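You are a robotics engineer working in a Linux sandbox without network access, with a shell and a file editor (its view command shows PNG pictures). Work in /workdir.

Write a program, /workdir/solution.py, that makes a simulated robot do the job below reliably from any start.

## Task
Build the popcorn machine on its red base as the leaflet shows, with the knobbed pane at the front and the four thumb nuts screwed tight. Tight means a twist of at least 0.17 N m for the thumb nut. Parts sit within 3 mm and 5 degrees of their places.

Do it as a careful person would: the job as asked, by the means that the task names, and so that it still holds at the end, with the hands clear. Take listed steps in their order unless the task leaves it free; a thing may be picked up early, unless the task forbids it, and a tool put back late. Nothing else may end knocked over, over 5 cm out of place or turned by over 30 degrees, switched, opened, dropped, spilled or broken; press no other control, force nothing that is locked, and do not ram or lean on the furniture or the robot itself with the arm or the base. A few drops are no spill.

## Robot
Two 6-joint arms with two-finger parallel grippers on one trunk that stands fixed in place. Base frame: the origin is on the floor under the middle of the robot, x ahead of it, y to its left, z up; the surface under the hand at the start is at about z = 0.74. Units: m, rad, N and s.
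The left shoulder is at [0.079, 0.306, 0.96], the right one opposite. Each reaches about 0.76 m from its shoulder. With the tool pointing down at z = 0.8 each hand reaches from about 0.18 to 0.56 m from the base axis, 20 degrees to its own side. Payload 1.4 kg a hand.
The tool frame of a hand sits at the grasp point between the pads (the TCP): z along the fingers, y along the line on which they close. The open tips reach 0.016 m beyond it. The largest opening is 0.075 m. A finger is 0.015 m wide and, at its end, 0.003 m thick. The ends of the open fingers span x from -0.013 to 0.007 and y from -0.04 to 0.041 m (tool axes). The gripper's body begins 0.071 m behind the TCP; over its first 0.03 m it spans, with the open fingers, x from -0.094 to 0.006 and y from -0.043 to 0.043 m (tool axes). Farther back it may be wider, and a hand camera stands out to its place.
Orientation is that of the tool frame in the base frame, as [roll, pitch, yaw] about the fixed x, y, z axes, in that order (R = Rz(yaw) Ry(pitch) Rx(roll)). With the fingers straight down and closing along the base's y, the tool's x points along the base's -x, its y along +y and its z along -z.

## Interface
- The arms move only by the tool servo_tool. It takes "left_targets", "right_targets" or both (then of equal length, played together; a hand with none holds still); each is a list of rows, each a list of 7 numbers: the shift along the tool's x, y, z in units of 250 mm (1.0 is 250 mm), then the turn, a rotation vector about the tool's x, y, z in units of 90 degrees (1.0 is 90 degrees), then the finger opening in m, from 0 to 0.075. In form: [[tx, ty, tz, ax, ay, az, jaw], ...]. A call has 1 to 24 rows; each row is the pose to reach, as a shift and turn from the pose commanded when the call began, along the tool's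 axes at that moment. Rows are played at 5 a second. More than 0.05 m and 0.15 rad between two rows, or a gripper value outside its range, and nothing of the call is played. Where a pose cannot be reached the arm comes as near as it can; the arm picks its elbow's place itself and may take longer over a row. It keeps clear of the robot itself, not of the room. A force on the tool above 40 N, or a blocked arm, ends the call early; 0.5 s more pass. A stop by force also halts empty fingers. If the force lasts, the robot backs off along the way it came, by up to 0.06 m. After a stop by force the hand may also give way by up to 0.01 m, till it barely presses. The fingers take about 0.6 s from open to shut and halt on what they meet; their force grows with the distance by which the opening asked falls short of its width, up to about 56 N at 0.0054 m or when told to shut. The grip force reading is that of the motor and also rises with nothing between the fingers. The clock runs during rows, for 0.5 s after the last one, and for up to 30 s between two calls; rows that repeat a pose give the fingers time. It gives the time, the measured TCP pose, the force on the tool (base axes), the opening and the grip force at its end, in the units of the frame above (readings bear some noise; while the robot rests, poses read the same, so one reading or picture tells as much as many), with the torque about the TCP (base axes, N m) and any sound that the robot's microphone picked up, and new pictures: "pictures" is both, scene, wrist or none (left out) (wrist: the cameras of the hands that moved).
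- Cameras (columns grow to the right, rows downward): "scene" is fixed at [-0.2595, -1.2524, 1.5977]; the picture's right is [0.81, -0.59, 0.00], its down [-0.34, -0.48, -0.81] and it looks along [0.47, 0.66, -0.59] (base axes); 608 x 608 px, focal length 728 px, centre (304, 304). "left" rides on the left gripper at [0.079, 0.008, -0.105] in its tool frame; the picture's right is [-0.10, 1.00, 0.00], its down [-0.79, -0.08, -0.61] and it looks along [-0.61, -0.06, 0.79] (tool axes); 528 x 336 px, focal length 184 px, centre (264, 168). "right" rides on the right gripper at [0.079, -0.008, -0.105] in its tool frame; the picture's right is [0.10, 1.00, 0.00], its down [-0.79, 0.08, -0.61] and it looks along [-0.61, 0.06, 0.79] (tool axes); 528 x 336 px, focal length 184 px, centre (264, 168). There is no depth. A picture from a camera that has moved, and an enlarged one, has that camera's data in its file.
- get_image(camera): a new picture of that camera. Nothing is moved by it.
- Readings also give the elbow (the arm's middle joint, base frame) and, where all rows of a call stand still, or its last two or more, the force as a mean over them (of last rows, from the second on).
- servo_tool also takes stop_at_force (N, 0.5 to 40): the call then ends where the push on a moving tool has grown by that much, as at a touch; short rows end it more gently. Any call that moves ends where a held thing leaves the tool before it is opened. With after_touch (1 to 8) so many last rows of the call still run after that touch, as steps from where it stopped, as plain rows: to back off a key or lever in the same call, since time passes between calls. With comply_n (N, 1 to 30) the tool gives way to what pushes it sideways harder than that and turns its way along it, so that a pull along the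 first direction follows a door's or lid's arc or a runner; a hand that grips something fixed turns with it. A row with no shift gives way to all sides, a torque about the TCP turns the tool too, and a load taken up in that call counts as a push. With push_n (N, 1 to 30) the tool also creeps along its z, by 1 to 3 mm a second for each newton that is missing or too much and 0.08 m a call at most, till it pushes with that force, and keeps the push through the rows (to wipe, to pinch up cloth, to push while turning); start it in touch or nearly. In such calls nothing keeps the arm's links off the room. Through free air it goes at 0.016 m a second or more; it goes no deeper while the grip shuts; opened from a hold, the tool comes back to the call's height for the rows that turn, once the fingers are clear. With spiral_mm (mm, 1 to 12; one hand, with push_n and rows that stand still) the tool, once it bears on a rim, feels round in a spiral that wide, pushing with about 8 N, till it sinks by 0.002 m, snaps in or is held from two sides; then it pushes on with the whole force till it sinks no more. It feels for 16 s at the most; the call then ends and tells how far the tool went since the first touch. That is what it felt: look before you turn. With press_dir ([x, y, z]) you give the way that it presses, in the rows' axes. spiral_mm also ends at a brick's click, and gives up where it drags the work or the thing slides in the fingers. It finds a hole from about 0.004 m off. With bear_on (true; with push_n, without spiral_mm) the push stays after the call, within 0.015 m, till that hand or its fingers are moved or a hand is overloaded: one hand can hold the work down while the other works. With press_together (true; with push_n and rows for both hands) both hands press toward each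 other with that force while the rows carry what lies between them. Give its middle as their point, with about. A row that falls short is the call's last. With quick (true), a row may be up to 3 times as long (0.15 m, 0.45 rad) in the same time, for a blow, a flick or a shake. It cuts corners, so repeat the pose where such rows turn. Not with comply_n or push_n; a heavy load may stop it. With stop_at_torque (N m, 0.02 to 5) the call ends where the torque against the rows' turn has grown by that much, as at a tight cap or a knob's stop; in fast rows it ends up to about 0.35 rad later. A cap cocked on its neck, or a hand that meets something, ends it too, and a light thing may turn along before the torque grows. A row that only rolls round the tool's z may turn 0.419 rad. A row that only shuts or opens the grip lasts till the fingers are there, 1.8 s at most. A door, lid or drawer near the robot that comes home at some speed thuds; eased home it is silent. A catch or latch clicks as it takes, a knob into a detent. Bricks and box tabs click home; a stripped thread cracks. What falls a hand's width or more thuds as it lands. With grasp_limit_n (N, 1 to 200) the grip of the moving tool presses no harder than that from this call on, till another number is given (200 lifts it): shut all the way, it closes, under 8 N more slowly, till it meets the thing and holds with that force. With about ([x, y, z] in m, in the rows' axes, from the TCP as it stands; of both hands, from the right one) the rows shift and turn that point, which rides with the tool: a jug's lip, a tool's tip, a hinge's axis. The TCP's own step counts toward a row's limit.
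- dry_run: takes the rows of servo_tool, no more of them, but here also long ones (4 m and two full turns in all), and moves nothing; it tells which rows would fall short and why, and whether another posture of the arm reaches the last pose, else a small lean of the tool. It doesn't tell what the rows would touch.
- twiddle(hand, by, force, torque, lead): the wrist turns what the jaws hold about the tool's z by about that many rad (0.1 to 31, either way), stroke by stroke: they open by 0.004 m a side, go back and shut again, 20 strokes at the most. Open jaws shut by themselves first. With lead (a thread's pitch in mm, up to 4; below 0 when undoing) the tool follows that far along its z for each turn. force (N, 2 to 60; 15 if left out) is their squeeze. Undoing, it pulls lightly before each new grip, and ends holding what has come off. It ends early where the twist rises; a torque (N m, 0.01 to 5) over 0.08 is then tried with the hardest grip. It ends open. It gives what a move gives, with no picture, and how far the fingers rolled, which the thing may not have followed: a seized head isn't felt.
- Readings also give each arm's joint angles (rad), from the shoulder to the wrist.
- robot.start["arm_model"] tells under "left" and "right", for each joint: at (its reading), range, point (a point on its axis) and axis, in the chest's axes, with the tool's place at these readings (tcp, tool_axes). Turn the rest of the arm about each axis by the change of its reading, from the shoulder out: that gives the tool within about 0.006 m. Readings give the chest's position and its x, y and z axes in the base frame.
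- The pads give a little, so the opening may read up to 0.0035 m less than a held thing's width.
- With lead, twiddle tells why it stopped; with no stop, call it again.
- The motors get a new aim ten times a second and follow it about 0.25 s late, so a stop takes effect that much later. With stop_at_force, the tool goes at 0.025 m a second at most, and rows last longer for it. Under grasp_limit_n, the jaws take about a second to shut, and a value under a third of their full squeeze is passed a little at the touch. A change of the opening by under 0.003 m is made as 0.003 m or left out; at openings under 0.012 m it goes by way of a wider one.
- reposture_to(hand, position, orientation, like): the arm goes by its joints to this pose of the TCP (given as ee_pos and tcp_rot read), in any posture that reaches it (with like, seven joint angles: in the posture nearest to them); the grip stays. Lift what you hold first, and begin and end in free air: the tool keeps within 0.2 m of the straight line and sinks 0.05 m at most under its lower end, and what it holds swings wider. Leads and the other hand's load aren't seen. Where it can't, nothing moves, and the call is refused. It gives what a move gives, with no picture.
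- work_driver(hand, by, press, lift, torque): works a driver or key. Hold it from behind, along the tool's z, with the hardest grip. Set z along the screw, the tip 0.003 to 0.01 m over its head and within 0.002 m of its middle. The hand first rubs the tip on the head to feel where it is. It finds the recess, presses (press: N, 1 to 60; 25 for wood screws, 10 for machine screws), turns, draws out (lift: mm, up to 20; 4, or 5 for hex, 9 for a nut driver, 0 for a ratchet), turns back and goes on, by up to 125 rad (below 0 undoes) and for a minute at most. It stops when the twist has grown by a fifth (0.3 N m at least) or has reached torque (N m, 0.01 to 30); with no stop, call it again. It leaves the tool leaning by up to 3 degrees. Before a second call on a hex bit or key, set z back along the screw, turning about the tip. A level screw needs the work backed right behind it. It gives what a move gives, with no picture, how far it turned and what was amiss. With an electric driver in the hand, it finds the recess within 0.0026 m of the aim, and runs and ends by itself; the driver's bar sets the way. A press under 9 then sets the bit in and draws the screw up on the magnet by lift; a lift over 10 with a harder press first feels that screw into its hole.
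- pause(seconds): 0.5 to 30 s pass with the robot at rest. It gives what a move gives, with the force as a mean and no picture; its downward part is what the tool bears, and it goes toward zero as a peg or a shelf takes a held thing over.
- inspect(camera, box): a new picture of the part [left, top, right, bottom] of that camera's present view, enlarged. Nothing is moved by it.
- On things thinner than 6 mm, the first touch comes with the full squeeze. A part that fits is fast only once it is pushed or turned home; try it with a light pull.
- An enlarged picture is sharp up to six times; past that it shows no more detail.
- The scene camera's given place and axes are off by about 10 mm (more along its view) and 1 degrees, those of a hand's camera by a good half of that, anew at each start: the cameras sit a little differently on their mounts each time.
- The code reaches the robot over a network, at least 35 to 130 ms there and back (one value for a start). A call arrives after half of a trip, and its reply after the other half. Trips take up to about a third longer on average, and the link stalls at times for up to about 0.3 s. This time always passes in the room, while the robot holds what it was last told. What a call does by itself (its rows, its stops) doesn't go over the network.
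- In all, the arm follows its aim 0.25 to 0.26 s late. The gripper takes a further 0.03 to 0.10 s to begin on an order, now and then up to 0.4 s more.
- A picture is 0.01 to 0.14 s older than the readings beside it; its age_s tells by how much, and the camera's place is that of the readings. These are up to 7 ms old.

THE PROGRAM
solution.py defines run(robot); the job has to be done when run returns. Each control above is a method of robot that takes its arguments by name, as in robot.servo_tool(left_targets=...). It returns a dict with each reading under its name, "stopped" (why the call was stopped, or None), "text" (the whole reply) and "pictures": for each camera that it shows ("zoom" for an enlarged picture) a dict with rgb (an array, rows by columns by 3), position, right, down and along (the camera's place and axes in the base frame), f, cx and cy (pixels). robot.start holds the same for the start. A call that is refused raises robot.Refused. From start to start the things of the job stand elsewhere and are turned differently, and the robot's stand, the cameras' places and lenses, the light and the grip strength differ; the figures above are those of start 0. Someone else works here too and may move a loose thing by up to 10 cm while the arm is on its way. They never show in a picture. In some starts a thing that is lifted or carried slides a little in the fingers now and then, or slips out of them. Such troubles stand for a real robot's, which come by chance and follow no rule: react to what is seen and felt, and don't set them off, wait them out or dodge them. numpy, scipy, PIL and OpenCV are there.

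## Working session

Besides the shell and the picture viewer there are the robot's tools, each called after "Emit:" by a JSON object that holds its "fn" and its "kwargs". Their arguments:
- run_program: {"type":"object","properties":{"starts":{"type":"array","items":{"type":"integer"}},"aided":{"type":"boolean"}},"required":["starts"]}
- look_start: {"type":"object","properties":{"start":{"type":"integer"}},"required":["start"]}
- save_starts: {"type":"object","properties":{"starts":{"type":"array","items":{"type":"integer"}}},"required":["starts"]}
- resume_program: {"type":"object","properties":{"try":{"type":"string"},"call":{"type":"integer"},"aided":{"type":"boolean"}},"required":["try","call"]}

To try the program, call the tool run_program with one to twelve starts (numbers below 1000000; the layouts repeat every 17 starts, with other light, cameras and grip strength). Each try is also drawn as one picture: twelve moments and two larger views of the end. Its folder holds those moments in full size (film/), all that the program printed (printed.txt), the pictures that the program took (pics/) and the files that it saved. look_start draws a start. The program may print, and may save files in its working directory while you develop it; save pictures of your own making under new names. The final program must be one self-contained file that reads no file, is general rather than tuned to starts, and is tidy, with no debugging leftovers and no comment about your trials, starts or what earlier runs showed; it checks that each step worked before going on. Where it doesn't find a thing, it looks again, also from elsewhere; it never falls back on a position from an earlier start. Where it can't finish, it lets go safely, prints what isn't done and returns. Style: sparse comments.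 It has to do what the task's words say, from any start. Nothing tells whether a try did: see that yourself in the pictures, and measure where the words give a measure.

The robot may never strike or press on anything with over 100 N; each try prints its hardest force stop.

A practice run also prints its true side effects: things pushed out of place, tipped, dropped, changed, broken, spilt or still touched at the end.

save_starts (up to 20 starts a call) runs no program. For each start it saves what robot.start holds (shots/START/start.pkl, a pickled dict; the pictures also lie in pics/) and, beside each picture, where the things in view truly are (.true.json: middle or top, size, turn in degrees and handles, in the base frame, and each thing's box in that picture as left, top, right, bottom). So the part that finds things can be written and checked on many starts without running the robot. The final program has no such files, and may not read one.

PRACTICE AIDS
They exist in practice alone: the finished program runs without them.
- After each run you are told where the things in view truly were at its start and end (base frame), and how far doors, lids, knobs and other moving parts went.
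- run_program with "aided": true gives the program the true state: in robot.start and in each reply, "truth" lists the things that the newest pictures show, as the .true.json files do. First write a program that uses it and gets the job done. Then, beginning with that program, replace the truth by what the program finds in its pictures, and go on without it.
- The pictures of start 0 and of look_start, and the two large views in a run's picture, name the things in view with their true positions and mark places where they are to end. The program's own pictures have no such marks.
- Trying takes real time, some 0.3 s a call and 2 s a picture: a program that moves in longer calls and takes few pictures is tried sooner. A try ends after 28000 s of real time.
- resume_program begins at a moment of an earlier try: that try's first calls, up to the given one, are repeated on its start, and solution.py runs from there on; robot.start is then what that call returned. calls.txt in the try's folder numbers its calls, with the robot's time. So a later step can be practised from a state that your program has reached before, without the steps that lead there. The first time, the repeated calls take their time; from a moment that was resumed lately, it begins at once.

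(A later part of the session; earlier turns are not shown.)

View /workdir/tmp/x.png

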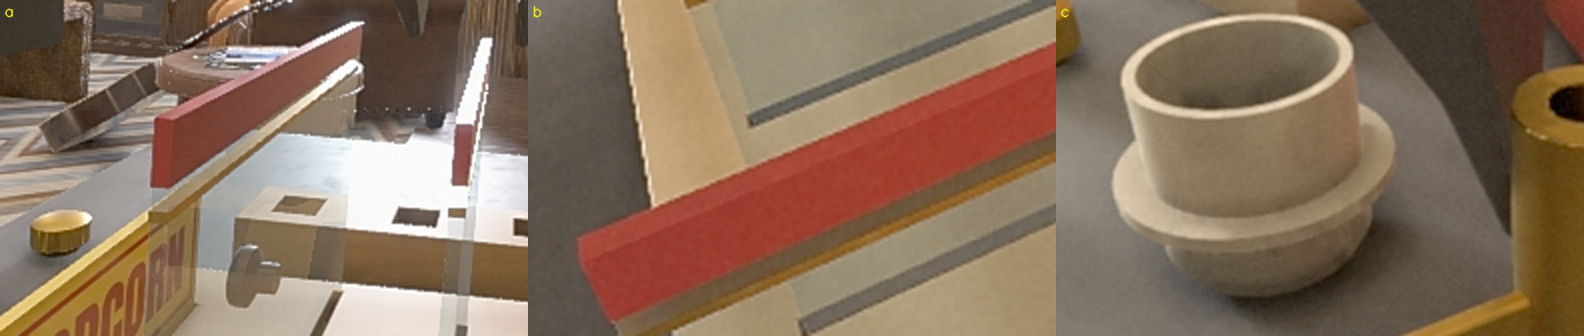

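```bash
cd /workdir && wc -l src/*.py dev/*.py && ls runs | tail -20
```

```text
   178 src/10_geometry.py
   241 src/20_shapes.py
   180 src/30_vision.py
   172 src/40_arm.py
   142 src/50_world.py
    50 src/60_survey.py
    90 src/62_search.py
    79 src/64_kinds.py
   166 src/70_scene.py
   167 src/74_handling.py
   243 src/76_moving.py
   131 src/78_assembly.py
    27 src/79_screwing.py
   121 src/80_job.py
    20 dev/_w.py
    25 dev/data.py
     9 dev/ed.py
    38 dev/fake.py
    61 dev/harness.py
    82 dev/kin.py
    26 dev/lay.py
    38 dev/load.py
     9 dev/m.py
    60 dev/pshapes.py
    27 dev/t1.py
    29 dev/t10.py
    17 dev/t11.py
    14 dev/t12.py
    17 dev/t13.py
    23 dev/t14.py
    48 dev/t2.py
    17 dev/t20.py
    12 dev/t21.py
    24 dev/t22.py
     9 dev/t23.py
    12 dev/t24.py
    17 dev/t25.py
    14 dev/t26.py
     9 dev/t27.py
    11 dev/t28.py
    18 dev/t29.py
    30 dev/t3.py
    18 dev/t30.py
    11 dev/t31.py
    12 dev/t4.py
    41 dev/t5.py
    18 dev/t6.py
    23 dev/t7.py
    17 dev/t8.py
    18 dev/t9.py
    10 dev/util.py
   145 dev/vis.py
     5 dev/w_a.py
    30 dev/w_collect.py
    20 dev/w_drag.py
    29 dev/w_dry.py
     4 dev/w_five.py
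    19 dev/w_full.py
     3 dev/w_learn.py
    15 dev/w_pos.py
  3141 total
013_start7
014_start7
015_start7
016_start7
017_start7
018_start7
019_start7
020_start7
021_start7
022_start7
023_start7
024_start7
025_start7
026_start0
026_start3
027_start1
027_start2
027_start4
027_start7
028_start0
```

```bash
cd /workdir && cat src/10_geometry.py src/20_shapes.py
```

```text
"""Builds the popcorn machine with two arms, guided by the hand cameras."""
import functools
import itertools

import cv2
import numpy as np
from scipy.linalg import block_diag
from scipy.optimize import least_squares
from scipy.sparse.csgraph import dijkstra
from scipy.spatial.distance import cdist
from scipy.spatial.transform import Rotation

MM = 1e-3
PI = np.pi
X, Y, Z = np.eye(3)
CORNERS = np.array([(1, 1), (-1, 1), (-1, -1), (1, -1)])
norm = np.linalg.norm


class Trouble(Exception):
    """A step did not work; the caller may try again."""


class Lost(Trouble):
    """A thing is not where it was thought to be."""

    def __init__(self, thing):
        super().__init__('the %s is not where it was' % thing.name)
        self.thing = thing


# ---------------------------------------------------------------- poses

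def turn(axis, angle):
    angle = np.asarray(angle, float)
    i, j = (axis + 1) % 3, (axis + 2) % 3
    R = np.zeros(angle.shape + (3, 3))
    R[..., axis, axis] = 1
    R[..., i, i] = R[..., j, j] = np.cos(angle)
    R[..., j, i] = np.sin(angle)
    R[..., i, j] = -np.sin(angle)
    return R


def pose(p=(0, 0, 0), R=np.eye(3)):
    p = np.asarray(p, float)
    T = np.zeros(np.broadcast_shapes(p.shape[:-1], R.shape[:-2]) + (4, 4))
    T[..., :3, :3], T[..., :3, 3], T[..., 3, 3] = R, p, 1
    return T


def upright(p, yaw=0.0):
    return pose(p, turn(2, yaw))


def inv(T):
    R = np.swapaxes(T[..., :3, :3], -1, -2)
    return pose(-(R @ T[..., :3, 3:])[..., 0], R)


def apply(T, points):
    points = np.asarray(points, float)
    if points.ndim == 1:
        return T[..., :3, :3] @ points + T[..., :3, 3]
    return points @ np.swapaxes(T[..., :3, :3], -1, -2) + T[..., None, :3, 3]


def matrix(vector):
    return Rotation.from_rotvec(vector).as_matrix()


def nudge(T, d):
    """T shifted by d[:3] and turned about its own origin by d[3:], in outer axes."""
    d = np.asarray(d, float)
    return pose(T[..., :3, 3] + d[..., :3], matrix(d[..., 3:]) @ T[..., :3, :3])


def diff(A, B):
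    R = A[..., :3, :3] @ np.swapaxes(B[..., :3, :3], -1, -2)
    return np.concatenate([A[..., :3, 3] - B[..., :3, 3], Rotation.from_matrix(R).as_rotvec()], -1)


def between(A, B, count):
    return nudge(A, np.linspace(0, 1, count + 1)[1:, None] * diff(B, A))


def about(point, vector):
    R = matrix(vector)
    return pose(point - R @ point, R)


def lever(offset):
    """Takes a small shift and turn about one point to the same about a point this far from it."""
    return np.block([[np.eye(3), np.cross(offset, np.eye(3))], [np.zeros((3, 3)), np.eye(3)]])


def yaw_of(T):
    return np.arctan2(T[..., 1, 0] - T[..., 0, 1], T[..., 0, 0] + T[..., 1, 1])


def wrap(angle, period=2 * PI):
    return (angle + period / 2) % period - period / 2


def unit(v):
    return v / np.maximum(norm(v, axis=-1, keepdims=True), 1e-12)


def grid(*axes):
    return np.array(list(itertools.product(*axes)), float).T


def tool(p, heading=0.0, pitch=0.0, roll=0.0):
    """Tool pose: fingers down, then pitched towards the heading and rolled."""
    return pose(p, turn(2, heading) @ turn(1, PI - np.asarray(pitch)) @ turn(2, roll))


# ---------------------------------------------------------------- kinematics

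AXES = (2, 1, 1, 1, 0, 2)
LINKS = np.array([(0, 0, 0), (20, 0, 0), (0, 0, 264), (-60, 0, 245), (0, 0, 74), (0, 0, 0)]) * MM
TIP = np.array([44, 0, 166.3]) * MM
LOW = np.array([-2.583, -1.536, 0.035, -1.536, -1.536, -2.059])
HIGH = np.array([2.583, 2.059, 3.054, 1.536, 1.536, 2.059])
MASSES = ((1, 1.3, (0, 0, .13)), (2, 1.0, (-.05, 0, .13)), (3, .45, (0, 0, .05)), (5, 1.0, (0, 0, .08)))


def shoulder(side):
    return np.array([0.06, 0.3 * side, 0.96])


def frames(q, side):
    T, out = pose(shoulder(side)), []
    for j in range(6):
        T = T @ pose(LINKS[j], turn(AXES[j], q[..., j]))
        out.append(T)
    return out + [T @ pose(TIP)]


def forward(q, side):
    return frames(q, side)[-1]


def inverse(T, side):
    """Joint angles for tool poses, and how far they stay inside the arm's range."""
    wrist = apply(T, -TIP) - shoulder(side)
    q1 = np.arctan2(wrist[..., 1], wrist[..., 0])
    M = turn(2, -q1) @ T[..., :3, :3]
    q5 = -np.arcsin(np.clip(M[..., 1, 2], -1, 1))
    q6 = np.arctan2(M[..., 1, 0], M[..., 1, 1])
    pitch = np.arctan2(M[..., 0, 2], M[..., 2, 2]) % (2 * PI)
    r = np.hypot(wrist[..., 0], wrist[..., 1]) - LINKS[1, 0] - LINKS[4, 2] * np.sin(pitch)
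    z = wrist[..., 2] - LINKS[4, 2] * np.cos(pitch)
    a, b, d = LINKS[2, 2], norm(LINKS[3]), np.hypot(r, z)
    bend = np.arccos(np.clip((d * d - a * a - b * b) / (2 * a * b), -1, 1))
    q2 = np.arctan2(r, z) - np.arctan2(b * np.sin(bend), a + b * np.cos(bend))
    q3 = bend + np.arctan2(-LINKS[3, 0], LINKS[3, 2])
    q = np.stack([q1, q2, q3, pitch - q2 - q3, q5, q6], -1)
    return q, np.minimum(np.minimum(q - LOW, HIGH - q).min(-1), (a + b - d) * 8)


def jacobian(q, side):
    F = frames(q, side)
    axes = np.stack([F[j][..., :3, AXES[j]] for j in range(6)], -2)
    levers = np.stack([F[6][..., :3, 3] - F[j][..., :3, 3] for j in range(6)], -2)
    return np.concatenate([np.cross(axes, levers), axes], -1)


def weight_torque(q, side):
    F, torque = frames(q, side), np.zeros(q.shape)
    for link, mass, centre in MASSES:
        p = apply(F[link], centre)
        for j in range(link + 1):
            moment = np.cross(p - F[j][..., :3, 3], -9.81 * mass * Z)
            torque[..., j] += (moment * F[j][..., :3, AXES[j]]).sum(-1)
    return torque


# ---------------------------------------------------------------- shapes (sizes in mm)

class Shape:
    """Edges and coloured spots to look for, and convex solids that hide and obstruct."""

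    def __init__(self, period=0.0):
        self.period = period
        self.lines = np.zeros((0, 2, 3))
        self.cones = np.zeros((0, 6))
        self.spots = np.zeros((0, 4))
        self.solids = np.zeros((0, 14, 4))
        self.opaque = np.zeros(0, bool)
        self.hull = np.zeros((0, 3))

    def path(self, points, closed=False):
        points = np.asarray(points, float) * MM
        pairs = np.stack([points, np.roll(points, -1, 0)], 1)
        self.lines = np.concatenate([self.lines, pairs if closed else pairs[:-1]])
        return self

    def rect(self, a, b, z, at=(0, 0)):
        return self.path(np.c_[CORNERS * (a / 2, b / 2) + at, [z] * 4], True)

    def ring(self, d, z, at=(0, 0)):
        return self.path(turn(2, np.arange(48) * PI / 24) @ (d * 0.5007, 0, z) + (*at, 0), True)

    def solid(self, planes, points, opaque=True):
        planes = np.resize(np.asarray(planes, float), (14, 4)) * (1, 1, 1, MM)
        self.solids = np.concatenate([self.solids, [planes / norm(planes[:, :3], axis=1, keepdims=True)]])
        self.opaque = np.append(self.opaque, opaque)
        self.hull = np.concatenate([self.hull, np.asarray(points) * MM])
        return self

    def block(self, a, b, z0, z1, at=(0, 0), opaque=True):
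        low, high = np.array([at[0] - a / 2, at[1] - b / 2, z0]), np.array([at[0] + a / 2, at[1] + b / 2, z1])
        points = grid(*(np.linspace(l, h, 2 + int((h - l) / 25)) for l, h in zip(low, high))).T
        return self.solid(np.r_[np.c_[np.eye(3), high], np.c_[-np.eye(3), -low]], points, opaque)

    def box(self, a, b, z0, z1, at=(0, 0)):
        for x, y in CORNERS * (a / 2, b / 2) + at:
            self.path([(x, y, z0), (x, y, z1)])
        return self.block(a, b, z0, z1, at).rect(a, b, z0, at).rect(a, b, z1, at)

    def outline(self, d0, z0, d1, z1, at=(0, 0)):
        self.cones = np.r_[self.cones, [np.array([*at, d0 / 2, z0, d1 / 2, z1]) * MM]]
        return self

    def drum(self, d0, z0, d1, z1, at=(0, 0)):
        ways, slope = turn(2, np.arange(12) * PI / 6) @ X, (d0 - d1) * 0.48 / (z1 - z0)
        sides = np.c_[ways + slope * Z, ways[:, :2] @ at + d0 * 0.48 + slope * z0]
        points = np.r_[ways * d0 / 2 + (*at, z0), ways * d1 / 2 + (*at, z1)]
        return self.solid(np.r_[sides, [(0, 0, 1, z1), (0, 0, -1, -z0)]], points)

    def cone(self, d0, z0, d1, z1, at=(0, 0)):
        return self.outline(d0, z0, d1, z1, at).drum(d0, z0, d1, z1, at)

    def tube(self, d, wall, z0, z1):
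        stave = Shape().block(wall * 0.5, (d - wall) * 0.2, z0, z1 - 0.3, (d / 2 - wall * 0.62, 0))
        for k in range(16):
            self.add(stave, upright((0, 0, 0), k * PI / 8))
        return self

    def paint(self, colour, points):
        points = np.reshape(points, (-1, 3)) * MM
        self.spots = np.r_[self.spots, np.c_[points, [COLOURS.index(colour)] * len(points)]]
        return self

    def add(self, other, T=np.eye(4), edges=True):
        normals = other.solids[..., :3] @ T[:3, :3].T
        solids = np.concatenate([normals, other.solids[..., 3:] + normals @ T[:3, 3:]], -1)
        self.solids, self.opaque = np.r_[self.solids, solids], np.r_[self.opaque, other.opaque]
        self.hull = np.r_[self.hull, apply(T, other.hull)]
        if edges:
            cones = other.cones + np.array([0, 0, 0, 1, 0, 1]) * T[2, 3]
            cones[:, :2] = cones[:, :2] @ T[:2, :2].T + T[:2, 3]
            self.cones, self.lines = np.r_[self.cones, cones], np.r_[self.lines, apply(T, other.lines)]
            self.spots = np.r_[self.spots, np.c_[apply(T, other.spots[:, :3]), other.spots[:, 3]]]
        return self

    def segments(self, eye):
        x, y, r0, z0, r1, z1 = self.cones.T
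        ratio = (r0 + (r1 - r0) * (eye[2] - z0) / (z1 - z0)) / np.hypot(eye[0] - x, eye[1] - y)
        out = [self.lines]
        for way in (-1, 1):
            a = np.arctan2(eye[1] - y, eye[0] - x) + way * np.arccos(np.clip(ratio, -1, 1))
            ends = [np.c_[x + r * np.cos(a), y + r * np.sin(a), z] for r, z in ((r0, z0), (r1, z1))]
            out.append(np.stack([ends[0], np.where(abs(ratio)[:, None] < 1, ends[1], ends[0])], 1))
        return np.concatenate(out)

    def hides(self, points, eye, grow):
        solids = self.solids[self.opaque]
        room = solids[..., 3:] + grow - solids[..., :3] @ points.T
        rate = solids[..., :3] @ (eye - points).T
        reach = room / np.where(abs(rate) < 1e-9, 1e-9, rate)
        enter, leave = np.where(rate <= -1e-9, reach, 0).max(1), np.where(rate > -1e-9, reach, 1).min(1)
        return (np.maximum(enter, 0) < np.minimum(leave, 1)).any(0)

    def distance(self, points):
        return (self.solids[..., :3] @ points.T - self.solids[..., 3:]).max(1).min(0)


COLOURS = ('red', 'gold', 'black', 'cream', 'steel')
SOCKETS = CORNERS * (80, 65)
BASE_TOP = 0.05


def circle(d, z, count=8, at=(0, 0)):
    return turn(2, np.arange(count) * 2 * PI / count) @ (d / 2, 0, z) + (*at, 0)


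def base_shape(a=196, b=166, socket=20.4, ra=130.3, rb=100.3, top=54.5, boss=21.7, z1=12.3, z2=19.5, d3=12, pin=7.8, la=170.9, l0=40, l1=5.1):
    shape = Shape(PI).block(a, b, -50, -4).rect(a, b, 0).rect(ra, rb, 0)
    for (i, j), at in zip(CORNERS, SOCKETS):
        shape.rect(socket, socket, 0, at).path([(i * a / 2, j * b / 2, 0), (i * a / 2, j * b / 2, -44)])
        if i == j:
            shape.block(a, 33, -4, 0, (0, j * 66.5)).block(33, b, -4, 0, (i * 81.5, 0))
    shape.cone(boss, -2, boss, z1).cone(boss, z1, d3, z2).cone(pin, z2, pin, top - 4).cone(pin, top - 3, 4, top)
    shape.path([(-la / 2, -83.3, -l0), (-la / 2, -83.3, -l1), (la / 2, -83.3, -l1), (la / 2, -83.3, -l0)])

    return shape.paint('red', grid((-50, -17, 17, 50), (-66, 66), [0]).T).paint('red', grid((-82, 82), (-30, 0, 30), [0]).T)


def pan_shape(a=128, b=98, h=20, ia=122, ib=92, hole=25, floor=2.5):
    shape = Shape(PI).rect(a, b, h).rect(ia, ib, h).rect(a, b, 0).ring(hole, floor).block(a, b, 0, floor)
    for i, j in CORNERS:
        shape.path([(i * a / 2, j * b / 2, 0), (i * a / 2, j * b / 2, h)])
        if i == j:
            shape.block(3, b, 0, h, (i * (a - 3) / 2, 0)).block(a, 3, 0, h, (0, j * (b - 3) / 2))
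    return shape.paint('steel', grid((-40, 40), (-25, 0, 25), [floor]).T)


def heater_shape(d=50, h=22, hole=23, coil=52):
    shape = Shape().drum(d, 0, d, h).outline(coil, 4, coil, 18).ring(d, h).ring(hole, h).ring(d, 0)
    return shape.paint('black', circle(37, h))


def pot_shape(d=88, h=48, inner=82, hole=9, floor=3):
    shape = Shape().ring(d, h).ring(inner, h).ring(hole, floor).drum(d, 0, d, floor).outline(d, 5, d, h)
    return shape.tube(d, 3, 0, h).paint('steel', circle(50, floor)).paint('steel', circle(d, 30))


def stirrer_shape(d=18, h=34, bore=9, r=36, t=3, z0=1, z1=8):
    shape = Shape(2 * PI / 3).cone(d, 0, d, h).ring(d, h).ring(bore, h).paint('gold', circle(13.5, h, 6))
    blade = Shape().box(r - 9, t, z0, z1, ((r + 9) / 2, 0)).paint('gold', grid((15, 23, 31), [0], [z1]).T)
    for k in range(3):
        shape.add(blade, upright((0, 0, 0), k * 2 * PI / 3))
    return shape.paint('gold', circle(d, 18, 6))


def lid_shape(d=92, z=7, knob=21.5, h=31, z0=14, kt=18):
    shape = Shape().ring(d, z).drum(d, z - 2, d, z).drum(d, z, knob, z0).cone(knob, z0, knob, h - 2).ring(knob, z0).ring(kt, h)
    return shape.paint('black', circle(9, h, 6)).paint('black', circle(knob, 22, 6)).paint('steel', circle(70, z + 3))


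def roof_shape(a=202, b=172, t=8, hole=8, cup=42, cy=36, ha=118, hb=16, hy=-10, h=28, sa=111, sb=5):
    shape = Shape(2 * PI).block(a, b, 0, t).ring(cup, t, (0, cy))
    for z, i in itertools.product((0, t), (-1, 1)):
        shape.path([(i * a / 2, 9 - b / 2, z), (i * a / 2, b / 2 - 9, z)])
        shape.path([(9 - a / 2, i * b / 2, z), (a / 2 - 9, i * b / 2, z)])
    for at in SOCKETS:
        shape.ring(hole, t, at)
    shape.box(ha, hb, t, h, (0, hy)).rect(sa, sb, h, (0, hy)).paint('gold', grid((-45, -15, 15, 45), (hy - 5, hy + 5), [h]).T)
    return shape.paint('red', grid((-85, -45, 45, 85), (-75, -45, 45, 75), [t]).T)


def post_shape(a=20, h=157, groove=4.3, deep=5, top=174, stud=6):
    face = Shape()
    edge = [(a / 2, groove / 2), (a / 2, a / 2), (groove / 2, a / 2)]
    for x, y in edge:
        face.path([(x, y, 0), (x, y, h)])
    face.path([(*p, h) for p in [(a / 2 - deep, groove / 2)] + edge + [(groove / 2, a / 2 - deep)]])
    face.path([(*p, 0) for p in edge]).paint('gold', grid([a / 2], (-6, 6), (60, 100, 140)).T)
    shape = Shape(PI / 2).block(a, a, 0, h).cone(stud, h, stud, top - 2).ring(stud - 2, top)
    for k in range(4):
        shape.add(face, upright((0, 0, 0), k * PI / 2))
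    return shape.paint('gold', circle(18, h, 4) @ turn(2, PI / 4))


def pane_shape(a, knob=False, t=3, h=129, strip=12):
    shape = Shape(2 * PI if knob else PI).box(a, t, h - strip, h).block(a, t, 0, h, opaque=False)
    shape.path([(-a / 2, 0, h - strip), (-a / 2, 0, 0), (a / 2, 0, 0), (a / 2, 0, h - strip)])
    if knob:
        shape.block(16, 12, 55, 75, (0, -7.5))
    return shape.paint('red', grid(np.linspace(5 - a / 2, a / 2 - 5, 6), (-t / 2, t / 2), [h - strip / 2]).T)


def sign_shape(a=110, t=4, h=62):
    return Shape(2 * PI).box(a, t, 0, h).paint('gold', grid((-45, -15, 15, 45), (-t / 2, t / 2), [h - 4]).T)


def nut_shape(d=25, h=11):
    return Shape().cone(d, 0, d, h).ring(d, 0).ring(d, h).paint('gold', circle(14, h, 6))


def cup_shape(d=41, h=41, inner=35.6, flange=53, f0=15, f1=18, foot=40):
    shape = Shape().cone(d, f1, d, h).ring(d, h).ring(inner, h).drum(flange, f0, flange, f1).ring(flange, f1).ring(flange, f0)
    return shape.cone(foot, 0, d, f0).ring(foot, 0).paint('cream', circle(38, h)).paint('cream', circle(d, 32))


def pane_rack(a=165, b=232, h=27, y=97):
    return Shape(2 * PI).box(a, b, 0, h, (0, y))


def post_rack(a=44, b=230, h=26, y=0):
    return Shape(PI).box(a, b, 0, h, (0, y))


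def finger_edges(jaw, t0=1.1, t1=1.9, t2=3.46, t3=4.98, t4=5.74, t5=12, t6=19, x0=-6.7, x1=-18.65, x2=-29.3, x3=-45.3, g2=0.7, g3=1.75, xt=5.5):
    shape = Shape()
    for way in (-1, 1):
        outer = [(xt, 0, 16), (xt, t0, 16), (7, t1, 13.5), (7, t2, 3), (7, t3, -5), (7, t4, -12), (7, t5, -28), (7, t6, -45)]
        inner = [(x0, 0, 16), (x1, 0, 3), (x2, g2, -8), (x3, g3, -25)]
        for points in [outer] + [inner] * (jaw > 0.015):
            shape.path(((np.array(points) + Y * jaw / 2 / MM) * (1, way, 1)) @ turn(1, 0.0235) + (1.0, 0, -0.3))
    return shape


def hand_solids(jaw):
    shape = Shape().block(100, 88, -86, -57, (-44, 0)).drum(60, -195, 60, -86, (-44, 0))
    for way in (-1, 1):
        inner = jaw / 2 / MM
        for slope, width in ((0.15, 4.2), (0.4, 1.0)):
            planes = [(1, 0, 0, 7), (0, 0, 1, 16), (0, 0, -1, 62), (-1, 0, 1, 22), (-1, 0, 0, 94),
                      (0, -way, 0, -inner), (0, way, slope, inner + width)]
            shape.solid(planes, [(0, way * inner, 0)])
    return shape


def hand_balls(jaw, side):
    """Spheres (x, y, z, radius) that fill the hand, in the tool frame."""
    balls = []
    for z, r in ((14.5, 1.5), (9, 2), (2, 2.5), (-7, 3.5), (-17, 5), (-29, 7.5), (-43, 10.5), (-55, 12)):
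        back = max(z - 22 - max(0, -z - 25), -94) + r
        for x in np.linspace(7 - r, back, int((7 - r - back) / max(2 * r, 7)) + 2):
            balls += [(x, way * (jaw / 2 / MM + r), z, r) for way in (-1, 1)]
    balls += [(x, y, -73, 20) for x in (-81, -56, -31, -7) for y in (-30, 0, 30)]
    balls += [(-44, 0, z, 36) for z in (-100, -130, -165)] + [(-84, 0, -92, 18)]
    balls += [(x, 8 * side, -106, 14) for x in (0, 20, 40, 60)] + [(87, 8 * side, -110, 29)]
    return np.array(balls) * MM
```

```bash
cd /workdir && cat src/30_vision.py src/40_arm.py
```

```text
# ---------------------------------------------------------------- pictures

def spread_of(shift, angle):
    """The covariance of a pose, from how far it may be shifted (mm) and turned (mrad) along each axis."""
    return np.diag(np.r_[np.ones(3) * shift, np.ones(3) * angle] * MM) ** 2


def unhidden(points, eye, screens):
    seen = np.ones(len(points), bool)
    for shape, T, grow in screens:
        back = inv(T)
        seen[seen] = ~shape.hides(apply(back, points[seen]), apply(back, eye), grow)
    return seen


def hand_screen(picture, grow=0.003):
    return [(hand_solids(picture.jaw), picture.tool, grow)]


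class Picture:
    """A hand camera's picture, with what is known of the hand that took it."""

    def __init__(self, data, arm):
        self.rgb, self.f, self.arm = data['rgb'], data['f'], arm
        self.centre = np.array([data['cx'], data['cy']]) - 0.5
        self.size = np.array(self.rgb.shape[1::-1])
        self.q, self.jaw = arm.q.copy(), arm.gap
        self.smooth = cv2.GaussianBlur(self.rgb.astype(np.float32), (0, 0), 0.7)
        self.place()

    def place(self):
        self.tool = self.arm.pose(self.q)
        self.T = self.tool @ self.arm.mount

    def project(self, points):
        local = apply(inv(self.T), points)
        return self.centre + self.f * local[..., :2] / np.maximum(local[..., 2:], MM)

    def shows(self, points, screens=()):
        pixels = self.project(points)
        seen = (pixels > 3).all(1) & (pixels < self.size - 4).all(1)
        seen[seen] = unhidden(points[seen], self.T[:3, 3], screens)
        return seen

    def sample(self, pixels):
        pixels = pixels.astype(np.float32)
        return cv2.remap(self.smooth, pixels[..., 0], pixels[..., 1], cv2.INTER_LINEAR, borderMode=cv2.BORDER_REPLICATE)


def edge_points(shape, T, picture, screens, spacing=5):
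    """Visible points on the shape's edges: places, pixels and the edges' normals in the picture."""
    ends = apply(T, shape.segments(apply(inv(T), picture.T[:3, 3])))
    pixels = picture.project(ends)
    along = pixels[:, 1] - pixels[:, 0]
    ahead = (apply(inv(picture.T), ends)[..., 2] > 0.01).all(1)
    counts = np.minimum(norm(along, axis=1), 3000) * ahead / spacing
    total = np.r_[0, np.cumsum(counts)]
    marks = np.arange(0.5, total[-1])
    index = np.searchsorted(total, marks) - 1
    share = ((marks - total[index]) / counts[index])[:, None]
    points = ends[index, 0] + share * (ends[index, 1] - ends[index, 0])
    seen = picture.shows(points, [(shape, T, -0.12 * MM), *screens])
    along = unit(along[index[seen]])
    return points[seen], picture.project(points[seen]), np.c_[-along[:, 1], along[:, 0]]


def edge_candidates(picture, pixels, normals, reach):
    """Offsets and strengths of the picture's edges across each model edge."""
    steps = np.arange(-reach - 1, reach + 2)
    across = pixels[:, None] + steps[:, None] * normals[:, None]
    along = np.c_[normals[:, 1], -normals[:, 0]][:, None]
    left, middle, right = (picture.sample(across + k * along) for k in (-1.5, 0, 1.5))
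    profile = (left + middle + right) / 3
    slope = norm(profile[:, 2:] - profile[:, :-2], axis=2) / 2
    askew = (norm(right - left, axis=2)[:, 2:-2] / 3 / (slope[:, 1:-1] + 1)) ** 2
    before, here, after = slope[:, :-2], slope[:, 1:-1], slope[:, 2:]
    peaks = np.where((here > before) & (here >= after), here, 0)
    offsets = steps[2:-2] + 0.5 * (before - after) / np.minimum(before + after - 2 * here, -1e-6)
    best = np.argsort(-peaks, 1)[:, :6]
    peaks, offsets, askew = (np.take_along_axis(a, best, 1) for a in (peaks, offsets, askew))
    return offsets.clip(-reach, reach), peaks ** 2 / (peaks ** 2 + 20) * (1 + peaks / 100) / (1 + 4 * askew)


def edge_jacobian(picture, T, points, normals):
    local = apply(inv(picture.T), points)
    depth = local[:, 2:]
    rate = np.c_[normals, -(normals * local[:, :2]).sum(1, keepdims=True) / depth] * picture.f / depth @ picture.T[:3, :3].T
    return np.c_[rate, np.cross(points - T[:3, 3], rate)]


def soft_match(misses, strengths, sigma):
    weights = strengths * np.exp(-0.5 * (misses / sigma) ** 2)
    total = weights.sum(1)
    return (weights * misses).sum(1) / (total + 1e-9), total / (total + 0.25) / (4 * max(sigma, 0.7) ** 2)


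def refine(views, T, prior, spread, reaches=(12, 5, 3)):
    """Fit a pose to the edges in views of (shape, picture, screens); gives pose, score and the edges' normal equations."""
    stiffness = np.linalg.inv(spread)
    for reach in reaches:
        found = []
        for shape, picture, screens in views:
            points, pixels, normals = edge_points(shape, T, picture, screens)
            if len(points):
                found.append((edge_jacobian(picture, T, points, normals), *edge_candidates(picture, pixels, normals, reach + 2)))
        if not found:
            return T, 0.0, np.zeros((6, 6)), np.zeros(6)
        J, offsets, strengths = map(np.concatenate, zip(*found))
        step, home = np.zeros(6), diff(prior, T)
        for sigma in np.geomspace(reach / 2, max(reach / 6, 0.6), 8):
            miss, weight = soft_match(offsets - (J @ step)[:, None], strengths, sigma)
            information = J.T @ (J * weight[:, None])
            step += np.linalg.solve(information + stiffness, J.T @ (weight * miss) + stiffness @ (home - step))
        T = nudge(T, step)
    hits = (strengths.clip(0, 1) * np.exp(-0.5 * ((offsets - (J @ step)[:, None]) / 0.8) ** 2)).max(1)
    # Each degree of freedom counts alike in the score, however few edges pin it down.
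    share = np.linalg.det(np.linalg.solve(J.T @ J + 2 * stiffness, J.T @ (J * hits[:, None]) + 2 * stiffness * hits.mean()))
    return T, abs(share) ** (1 / 6) * len(hits) / (len(hits) + 5), information, stiffness @ diff(T, prior)


def edge_field(image, blur):
    """Edge directions as doubled angles, nearly free of contrast."""
    gx, gy = cv2.Sobel(image, -1, 1, 0) / 8, cv2.Sobel(image, -1, 0, 1) / 8
    xx, xy, yy = (gx * gx).sum(2), (gx * gy).sum(2), (gy * gy).sum(2)
    return cv2.GaussianBlur(np.dstack([xx - yy, 2 * xy]) / (xx + yy + 60)[..., None], (0, 0), blur)


def doubled(normals):
    return np.c_[normals[:, 0] ** 2 - normals[:, 1] ** 2, 2 * normals[:, 0] * normals[:, 1]].astype(np.float32)


def peaks_of(response, count, window):
    response = response.astype(np.float32)
    rows, columns = np.nonzero(response == cv2.dilate(response, np.ones((window, window))))
    best = np.argsort(-response[rows, columns])[:count]
    return np.c_[columns[best], rows[best]]


def shifted(view, T, spread, reach, count=3):
    """Poses near T at which the shape's edges, slid across the picture, fit best."""
    shape, picture, screens = view
    points, pixels, normals = edge_points(shape, T, picture, screens)
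    if len(points) < 8:
        return []
    field = np.pad(edge_field(picture.smooth, 2), ((reach, reach), (reach, reach), (0, 0)))
    side = 2 * reach + 1
    response = sum(field[v:v + side, u:u + side] @ n for (u, v), n in zip(pixels.round().astype(int), doubled(normals)))
    J = edge_jacobian(picture, T, points, normals)
    solve = np.linalg.solve(J.T @ J / len(J) + 4 * np.linalg.inv(spread), J.T @ normals / len(J))
    return [nudge(T, solve @ (peak - reach)) for peak in peaks_of(response, count, 7)]


def fit(views, prior, spread, reach=40):
    starts = shifted(views[0], prior, spread, reach) + [prior]
    return max((refine(views, T, prior, spread) for T in starts), key=lambda result: result[1])


def colour_scores(picture, pixels):
    """How much the pixels look like each of COLOURS, judged against the table's grey."""
    r, g, b = np.moveaxis(np.log(picture.sample(pixels) / picture.arm.grey + 0.03), -1, 0)

    def over(value, width=0.07):
        return 0.5 + 0.5 * np.tanh(value / width / 2)

    plain = over(0.3 - abs(r - g)) * over(0.38 - abs(g - b))
    return np.stack([over(r - g - 0.6), over(g - b - 0.5) * over(0.65 - r + g), over(-0.3 - np.maximum(r, g)),
                     over(g - 0.1) * over(0.3 - r + g) * over(0.6 - g + b), plain], -1)


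def colour_match(view, T):
    shape, picture, screens = view
    points = apply(T, shape.spots[:, :3])
    seen = picture.shows(points, [(shape, T, -0.7 * MM), *screens])
    if not seen.any():
        return 0.5
    scores = colour_scores(picture, picture.project(points[seen])[None])[0]
    kinds = shape.spots[seen, 3].astype(int)
    return np.mean([scores[kinds == kind, kind].mean() for kind in set(kinds)])


# ---------------------------------------------------------------- one arm

OPEN = 0.075
STIFFNESS = np.array([80, 80, 80, 10, 10, 10])
DEADBAND = np.array([5.5, 10.5, 8, 6, 5, 8]) * 1e-3
GIVE = np.array([0, 0.8, 1.1, 4, 3.5, 0]) * 1e-3
BEND = np.array([0.08, 0.07, 0.09, 0.04, 0.035, 0.03])
SAG = np.array([10, 45, 35, 80, 80, 50]) * 1e-3
LASH = np.array([1.9, 0, 0, 0, 0, 1.1]) * 1e-3


class Arm:
    """Moves one arm by its joints and keeps the difference between read and true angles."""

    def __init__(self, robot, name):
        self.robot, self.name, self.side = robot, name, 1 if name == 'left' else -1
        self.aim, self.bias = None, np.zeros(3)
        self.read(robot.start)
        self.given_mount = inv(self.read_pose) @ self.camera_of(robot.start['pictures'][name])
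        self.mount, self.offset, self.give = self.given_mount, np.zeros(6), GIVE
        self.aim, self.in_step = self.q, False
        self.sag = np.zeros(6)
        self.jaw, self.held, self.grey = OPEN, None, np.full(3, 95.0)

    @staticmethod
    def camera_of(data):
        return pose(data['position'], Rotation.from_matrix(np.c_[data['right'], data['down'], data['along']]).as_matrix())

    def read(self, reply):
        angles = Rotation.from_euler('xyz', reply[self.name + '_tcp_rot'])
        self.read_pose = pose(reply[self.name + '_ee_pos'], angles.as_matrix())
        self.take(pose(self.bias) @ self.read_pose)
        self.gap = reply[self.name + '_finger_gap']

    def take(self, T):
        self.q = inverse(T, self.side)[0]
        if self.aim is not None:
            lag = self.aim - self.q
            self.q -= LASH * np.tanh(lag / 0.002) + BEND * (lag - lag.clip(-DEADBAND, DEADBAND))

    def error(self, q):
        return self.offset + self.give * weight_torque(q, self.side)

    def pose(self, q=None):
        q = self.q if q is None else q
        return forward(q + self.error(q), self.side)

    def joints(self, T):
        """The readings at which the tool truly has these poses, and the room left to the limits."""
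        q, room = inverse(T, self.side)
        q = q - self.error(q)
        return q, np.minimum(room, np.minimum(q - LOW, HIGH - q).min(-1))

    def photo(self, box=None):
        if box is None:
            data = self.robot.get_image(camera=self.name)['pictures'][self.name]
        else:
            data = self.robot.inspect(camera=self.name, box=[float(v) for v in box])['pictures']['zoom']
        T = self.camera_of(data) @ inv(self.given_mount)
        self.bias = (T - self.read_pose)[:3, 3].clip(-0.002, 0.002)
        self.take(T)
        return Picture(data, self)

    def pixels(self, points, q=None):
        """Where points lie in the camera's whole view, and how far ahead of it."""
        lens = self.robot.start['pictures'][self.name]
        local = apply(inv(self.pose(q) @ self.mount), points)
        return lens['f'] * local[..., :2] / np.maximum(local[..., 2:], MM) + (lens['cx'], lens['cy']), local[..., 2]

    def view_size(self):
        return np.array(self.robot.start['pictures'][self.name]['rgb'].shape[1::-1])

    def close_up(self, points, most=5.0):
        size = self.view_size()
        pixels = self.pixels(points)[0].clip(0, size)
        low, high = pixels.min(0), pixels.max(0)
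        span = size * np.clip(((high - low + 16) / size).max(), 1 / most, 1)
        corner = ((low + high - span) / 2).clip(0, size - span)
        return self.photo([*corner, *(corner + span)])

    def resync(self, q=None):
        """Give the arm an absolute aim, since its rows are all relative to the last one."""
        q = (self.q if q is None else q).clip(LOW + 0.02, HIGH - 0.02)
        T, s = forward(q, self.side), -self.side
        like = [s * q[0], q[1], 0, q[2], q[3], s * q[4] + PI / 2, s * q[5]]
        try:
            reply = self.robot.reposture_to(hand=self.name, position=T[:3, 3].tolist(), like=[float(a) for a in like],
                                            orientation=Rotation.from_matrix(T[:3, :3]).as_euler('xyz').tolist())
        except self.robot.Refused:
            return
        self.aim, self.in_step = q, not reply['stopped']
        self.read(reply)

    def send(self, aims, jaw=None, **options):
        """Play joint aims, a row each; long steps are split. False if the arm did not get through."""
        self.jaw = self.jaw if jaw is None else float(np.clip(jaw, 0, OPEN))
        rows = [self.aim]
        for aim in np.clip(aims, LOW + 0.005, HIGH - 0.005):
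            step = diff(forward(aim, self.side), forward(rows[-1], self.side))
            count = 1 + int(max(norm(step[:3]) / 0.045, norm(step[3:]) / 0.135))
            rows += list(np.linspace(rows[-1], aim, count + 1)[1:])
        for first in range(1, len(rows), 24):
            batch = np.array(rows[first:first + 24])
            steps = diff(inv(forward(self.aim, self.side)) @ forward(batch, self.side), np.eye(4))
            table = np.c_[steps[:, :3] / 0.25, steps[:, 3:] / (PI / 2), [self.jaw] * len(batch)]
            reply = self.robot.servo_tool(**{self.name + '_targets': table.tolist()}, **options)
            self.aim = batch[-1]
            self.read(reply)
            through = not reply['stopped'] and not any(key.startswith(self.name + ' hand') for key in reply)
            if not through:
                self.aim, self.in_step = self.q, False
            if self.held and self.gap < max(self.held.kind.width - 0.007, 0.0008):
                thing, self.held, self.sag = self.held, None, 0 * self.sag
                thing.put(thing.pose())
                raise Lost(thing)
            if not through:
                return False
        return True

    def glide(self, path, speed=1.0):
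        """Follow joint waypoints, easing into and out of each leg."""
        rows, start = [], self.aim
        for goal in np.asarray(path) + self.sag:
            T = forward(np.linspace(start, goal, 9), self.side)
            steps = diff(T[1:], T[:-1])
            length = max(norm(steps[:, :3], axis=1).max() / 0.043, norm(steps[:, 3:], axis=1).max() / 0.13) * 8 / speed
            pace = np.r_[0.4, np.ones(int(length)), 0.4]
            rows += list(start + (np.cumsum(pace) / pace.sum())[:, None] * (goal - start))
            start = goal
        return self.send(rows + rows[-1:])

    def levers(self, q, at):
        """Joint torques for a unit force along each axis, at a point that rides with the tool."""
        J = jacobian(q, self.side)
        return J[..., :3] + np.cross(J[..., 3:], (forward(q, self.side)[..., :3, :3] @ at)[..., None, :])

    def steer(self, poses, force=0 * Z, at=0 * Z, **options):
        """Follow tool poses, a row each, leading each joint through its friction and bearing on with the force."""
        path, way, mark, aims = self.joints(np.reshape(poses, (-1, 4, 4)))[0], np.zeros(6), self.q, []
        for q, push in zip(path, np.broadcast_to(force, (len(path), 3))):
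            moved = abs(q - mark) > 0.001
            way, mark = np.where(moved, np.sign(q - mark), way), np.where(moved, q, mark)
            aims.append(q + self.sag + way * DEADBAND + self.levers(q, at) @ push / STIFFNESS)
        return self.send(aims, **options)

    def line(self, goal, step=0.012, **options):
        far = diff(goal, self.pose())
        return self.steer(between(self.pose(), goal, 2 + int(max(norm(far[:3]), norm(far[3:]) * 0.2) / step)), **options)

    def reach(self, goal, tolerance=0.002, step=0.012):
        """Go straight to a pose in free air, learning how much the arm sags."""
        sag = self.sag
        for _ in range(3):
            if not self.line(goal, step):
                break
            miss = self.joints(goal)[0] - self.q
            self.sag = (self.sag + miss ** 3 / (miss ** 2 + 0.005 ** 2)).clip(-SAG, SAG)
            if norm(diff(goal, self.pose()) * (1, 1, 1, 0.2, 0.2, 0.2)) < tolerance:
                return
        if norm(diff(goal, self.pose()) * (1, 1, 1, 0.2, 0.2, 0.2)) > tolerance + 0.004:
            self.sag = sag
            raise Trouble('the %s arm is held back' % self.name)

    def force(self, at=0 * Z):
        """The force that the tool exerts, from how far the soft joints are held back."""
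        weight = 1 / (DEADBAND * STIFFNESS)
        return np.linalg.lstsq(self.levers(self.q, at) * weight[:, None], (self.aim - self.q - self.sag) / DEADBAND, rcond=None)[0]

    def grip(self, jaw, rows=4, **options):
        return self.send([self.aim] * rows, jaw, **options)
```

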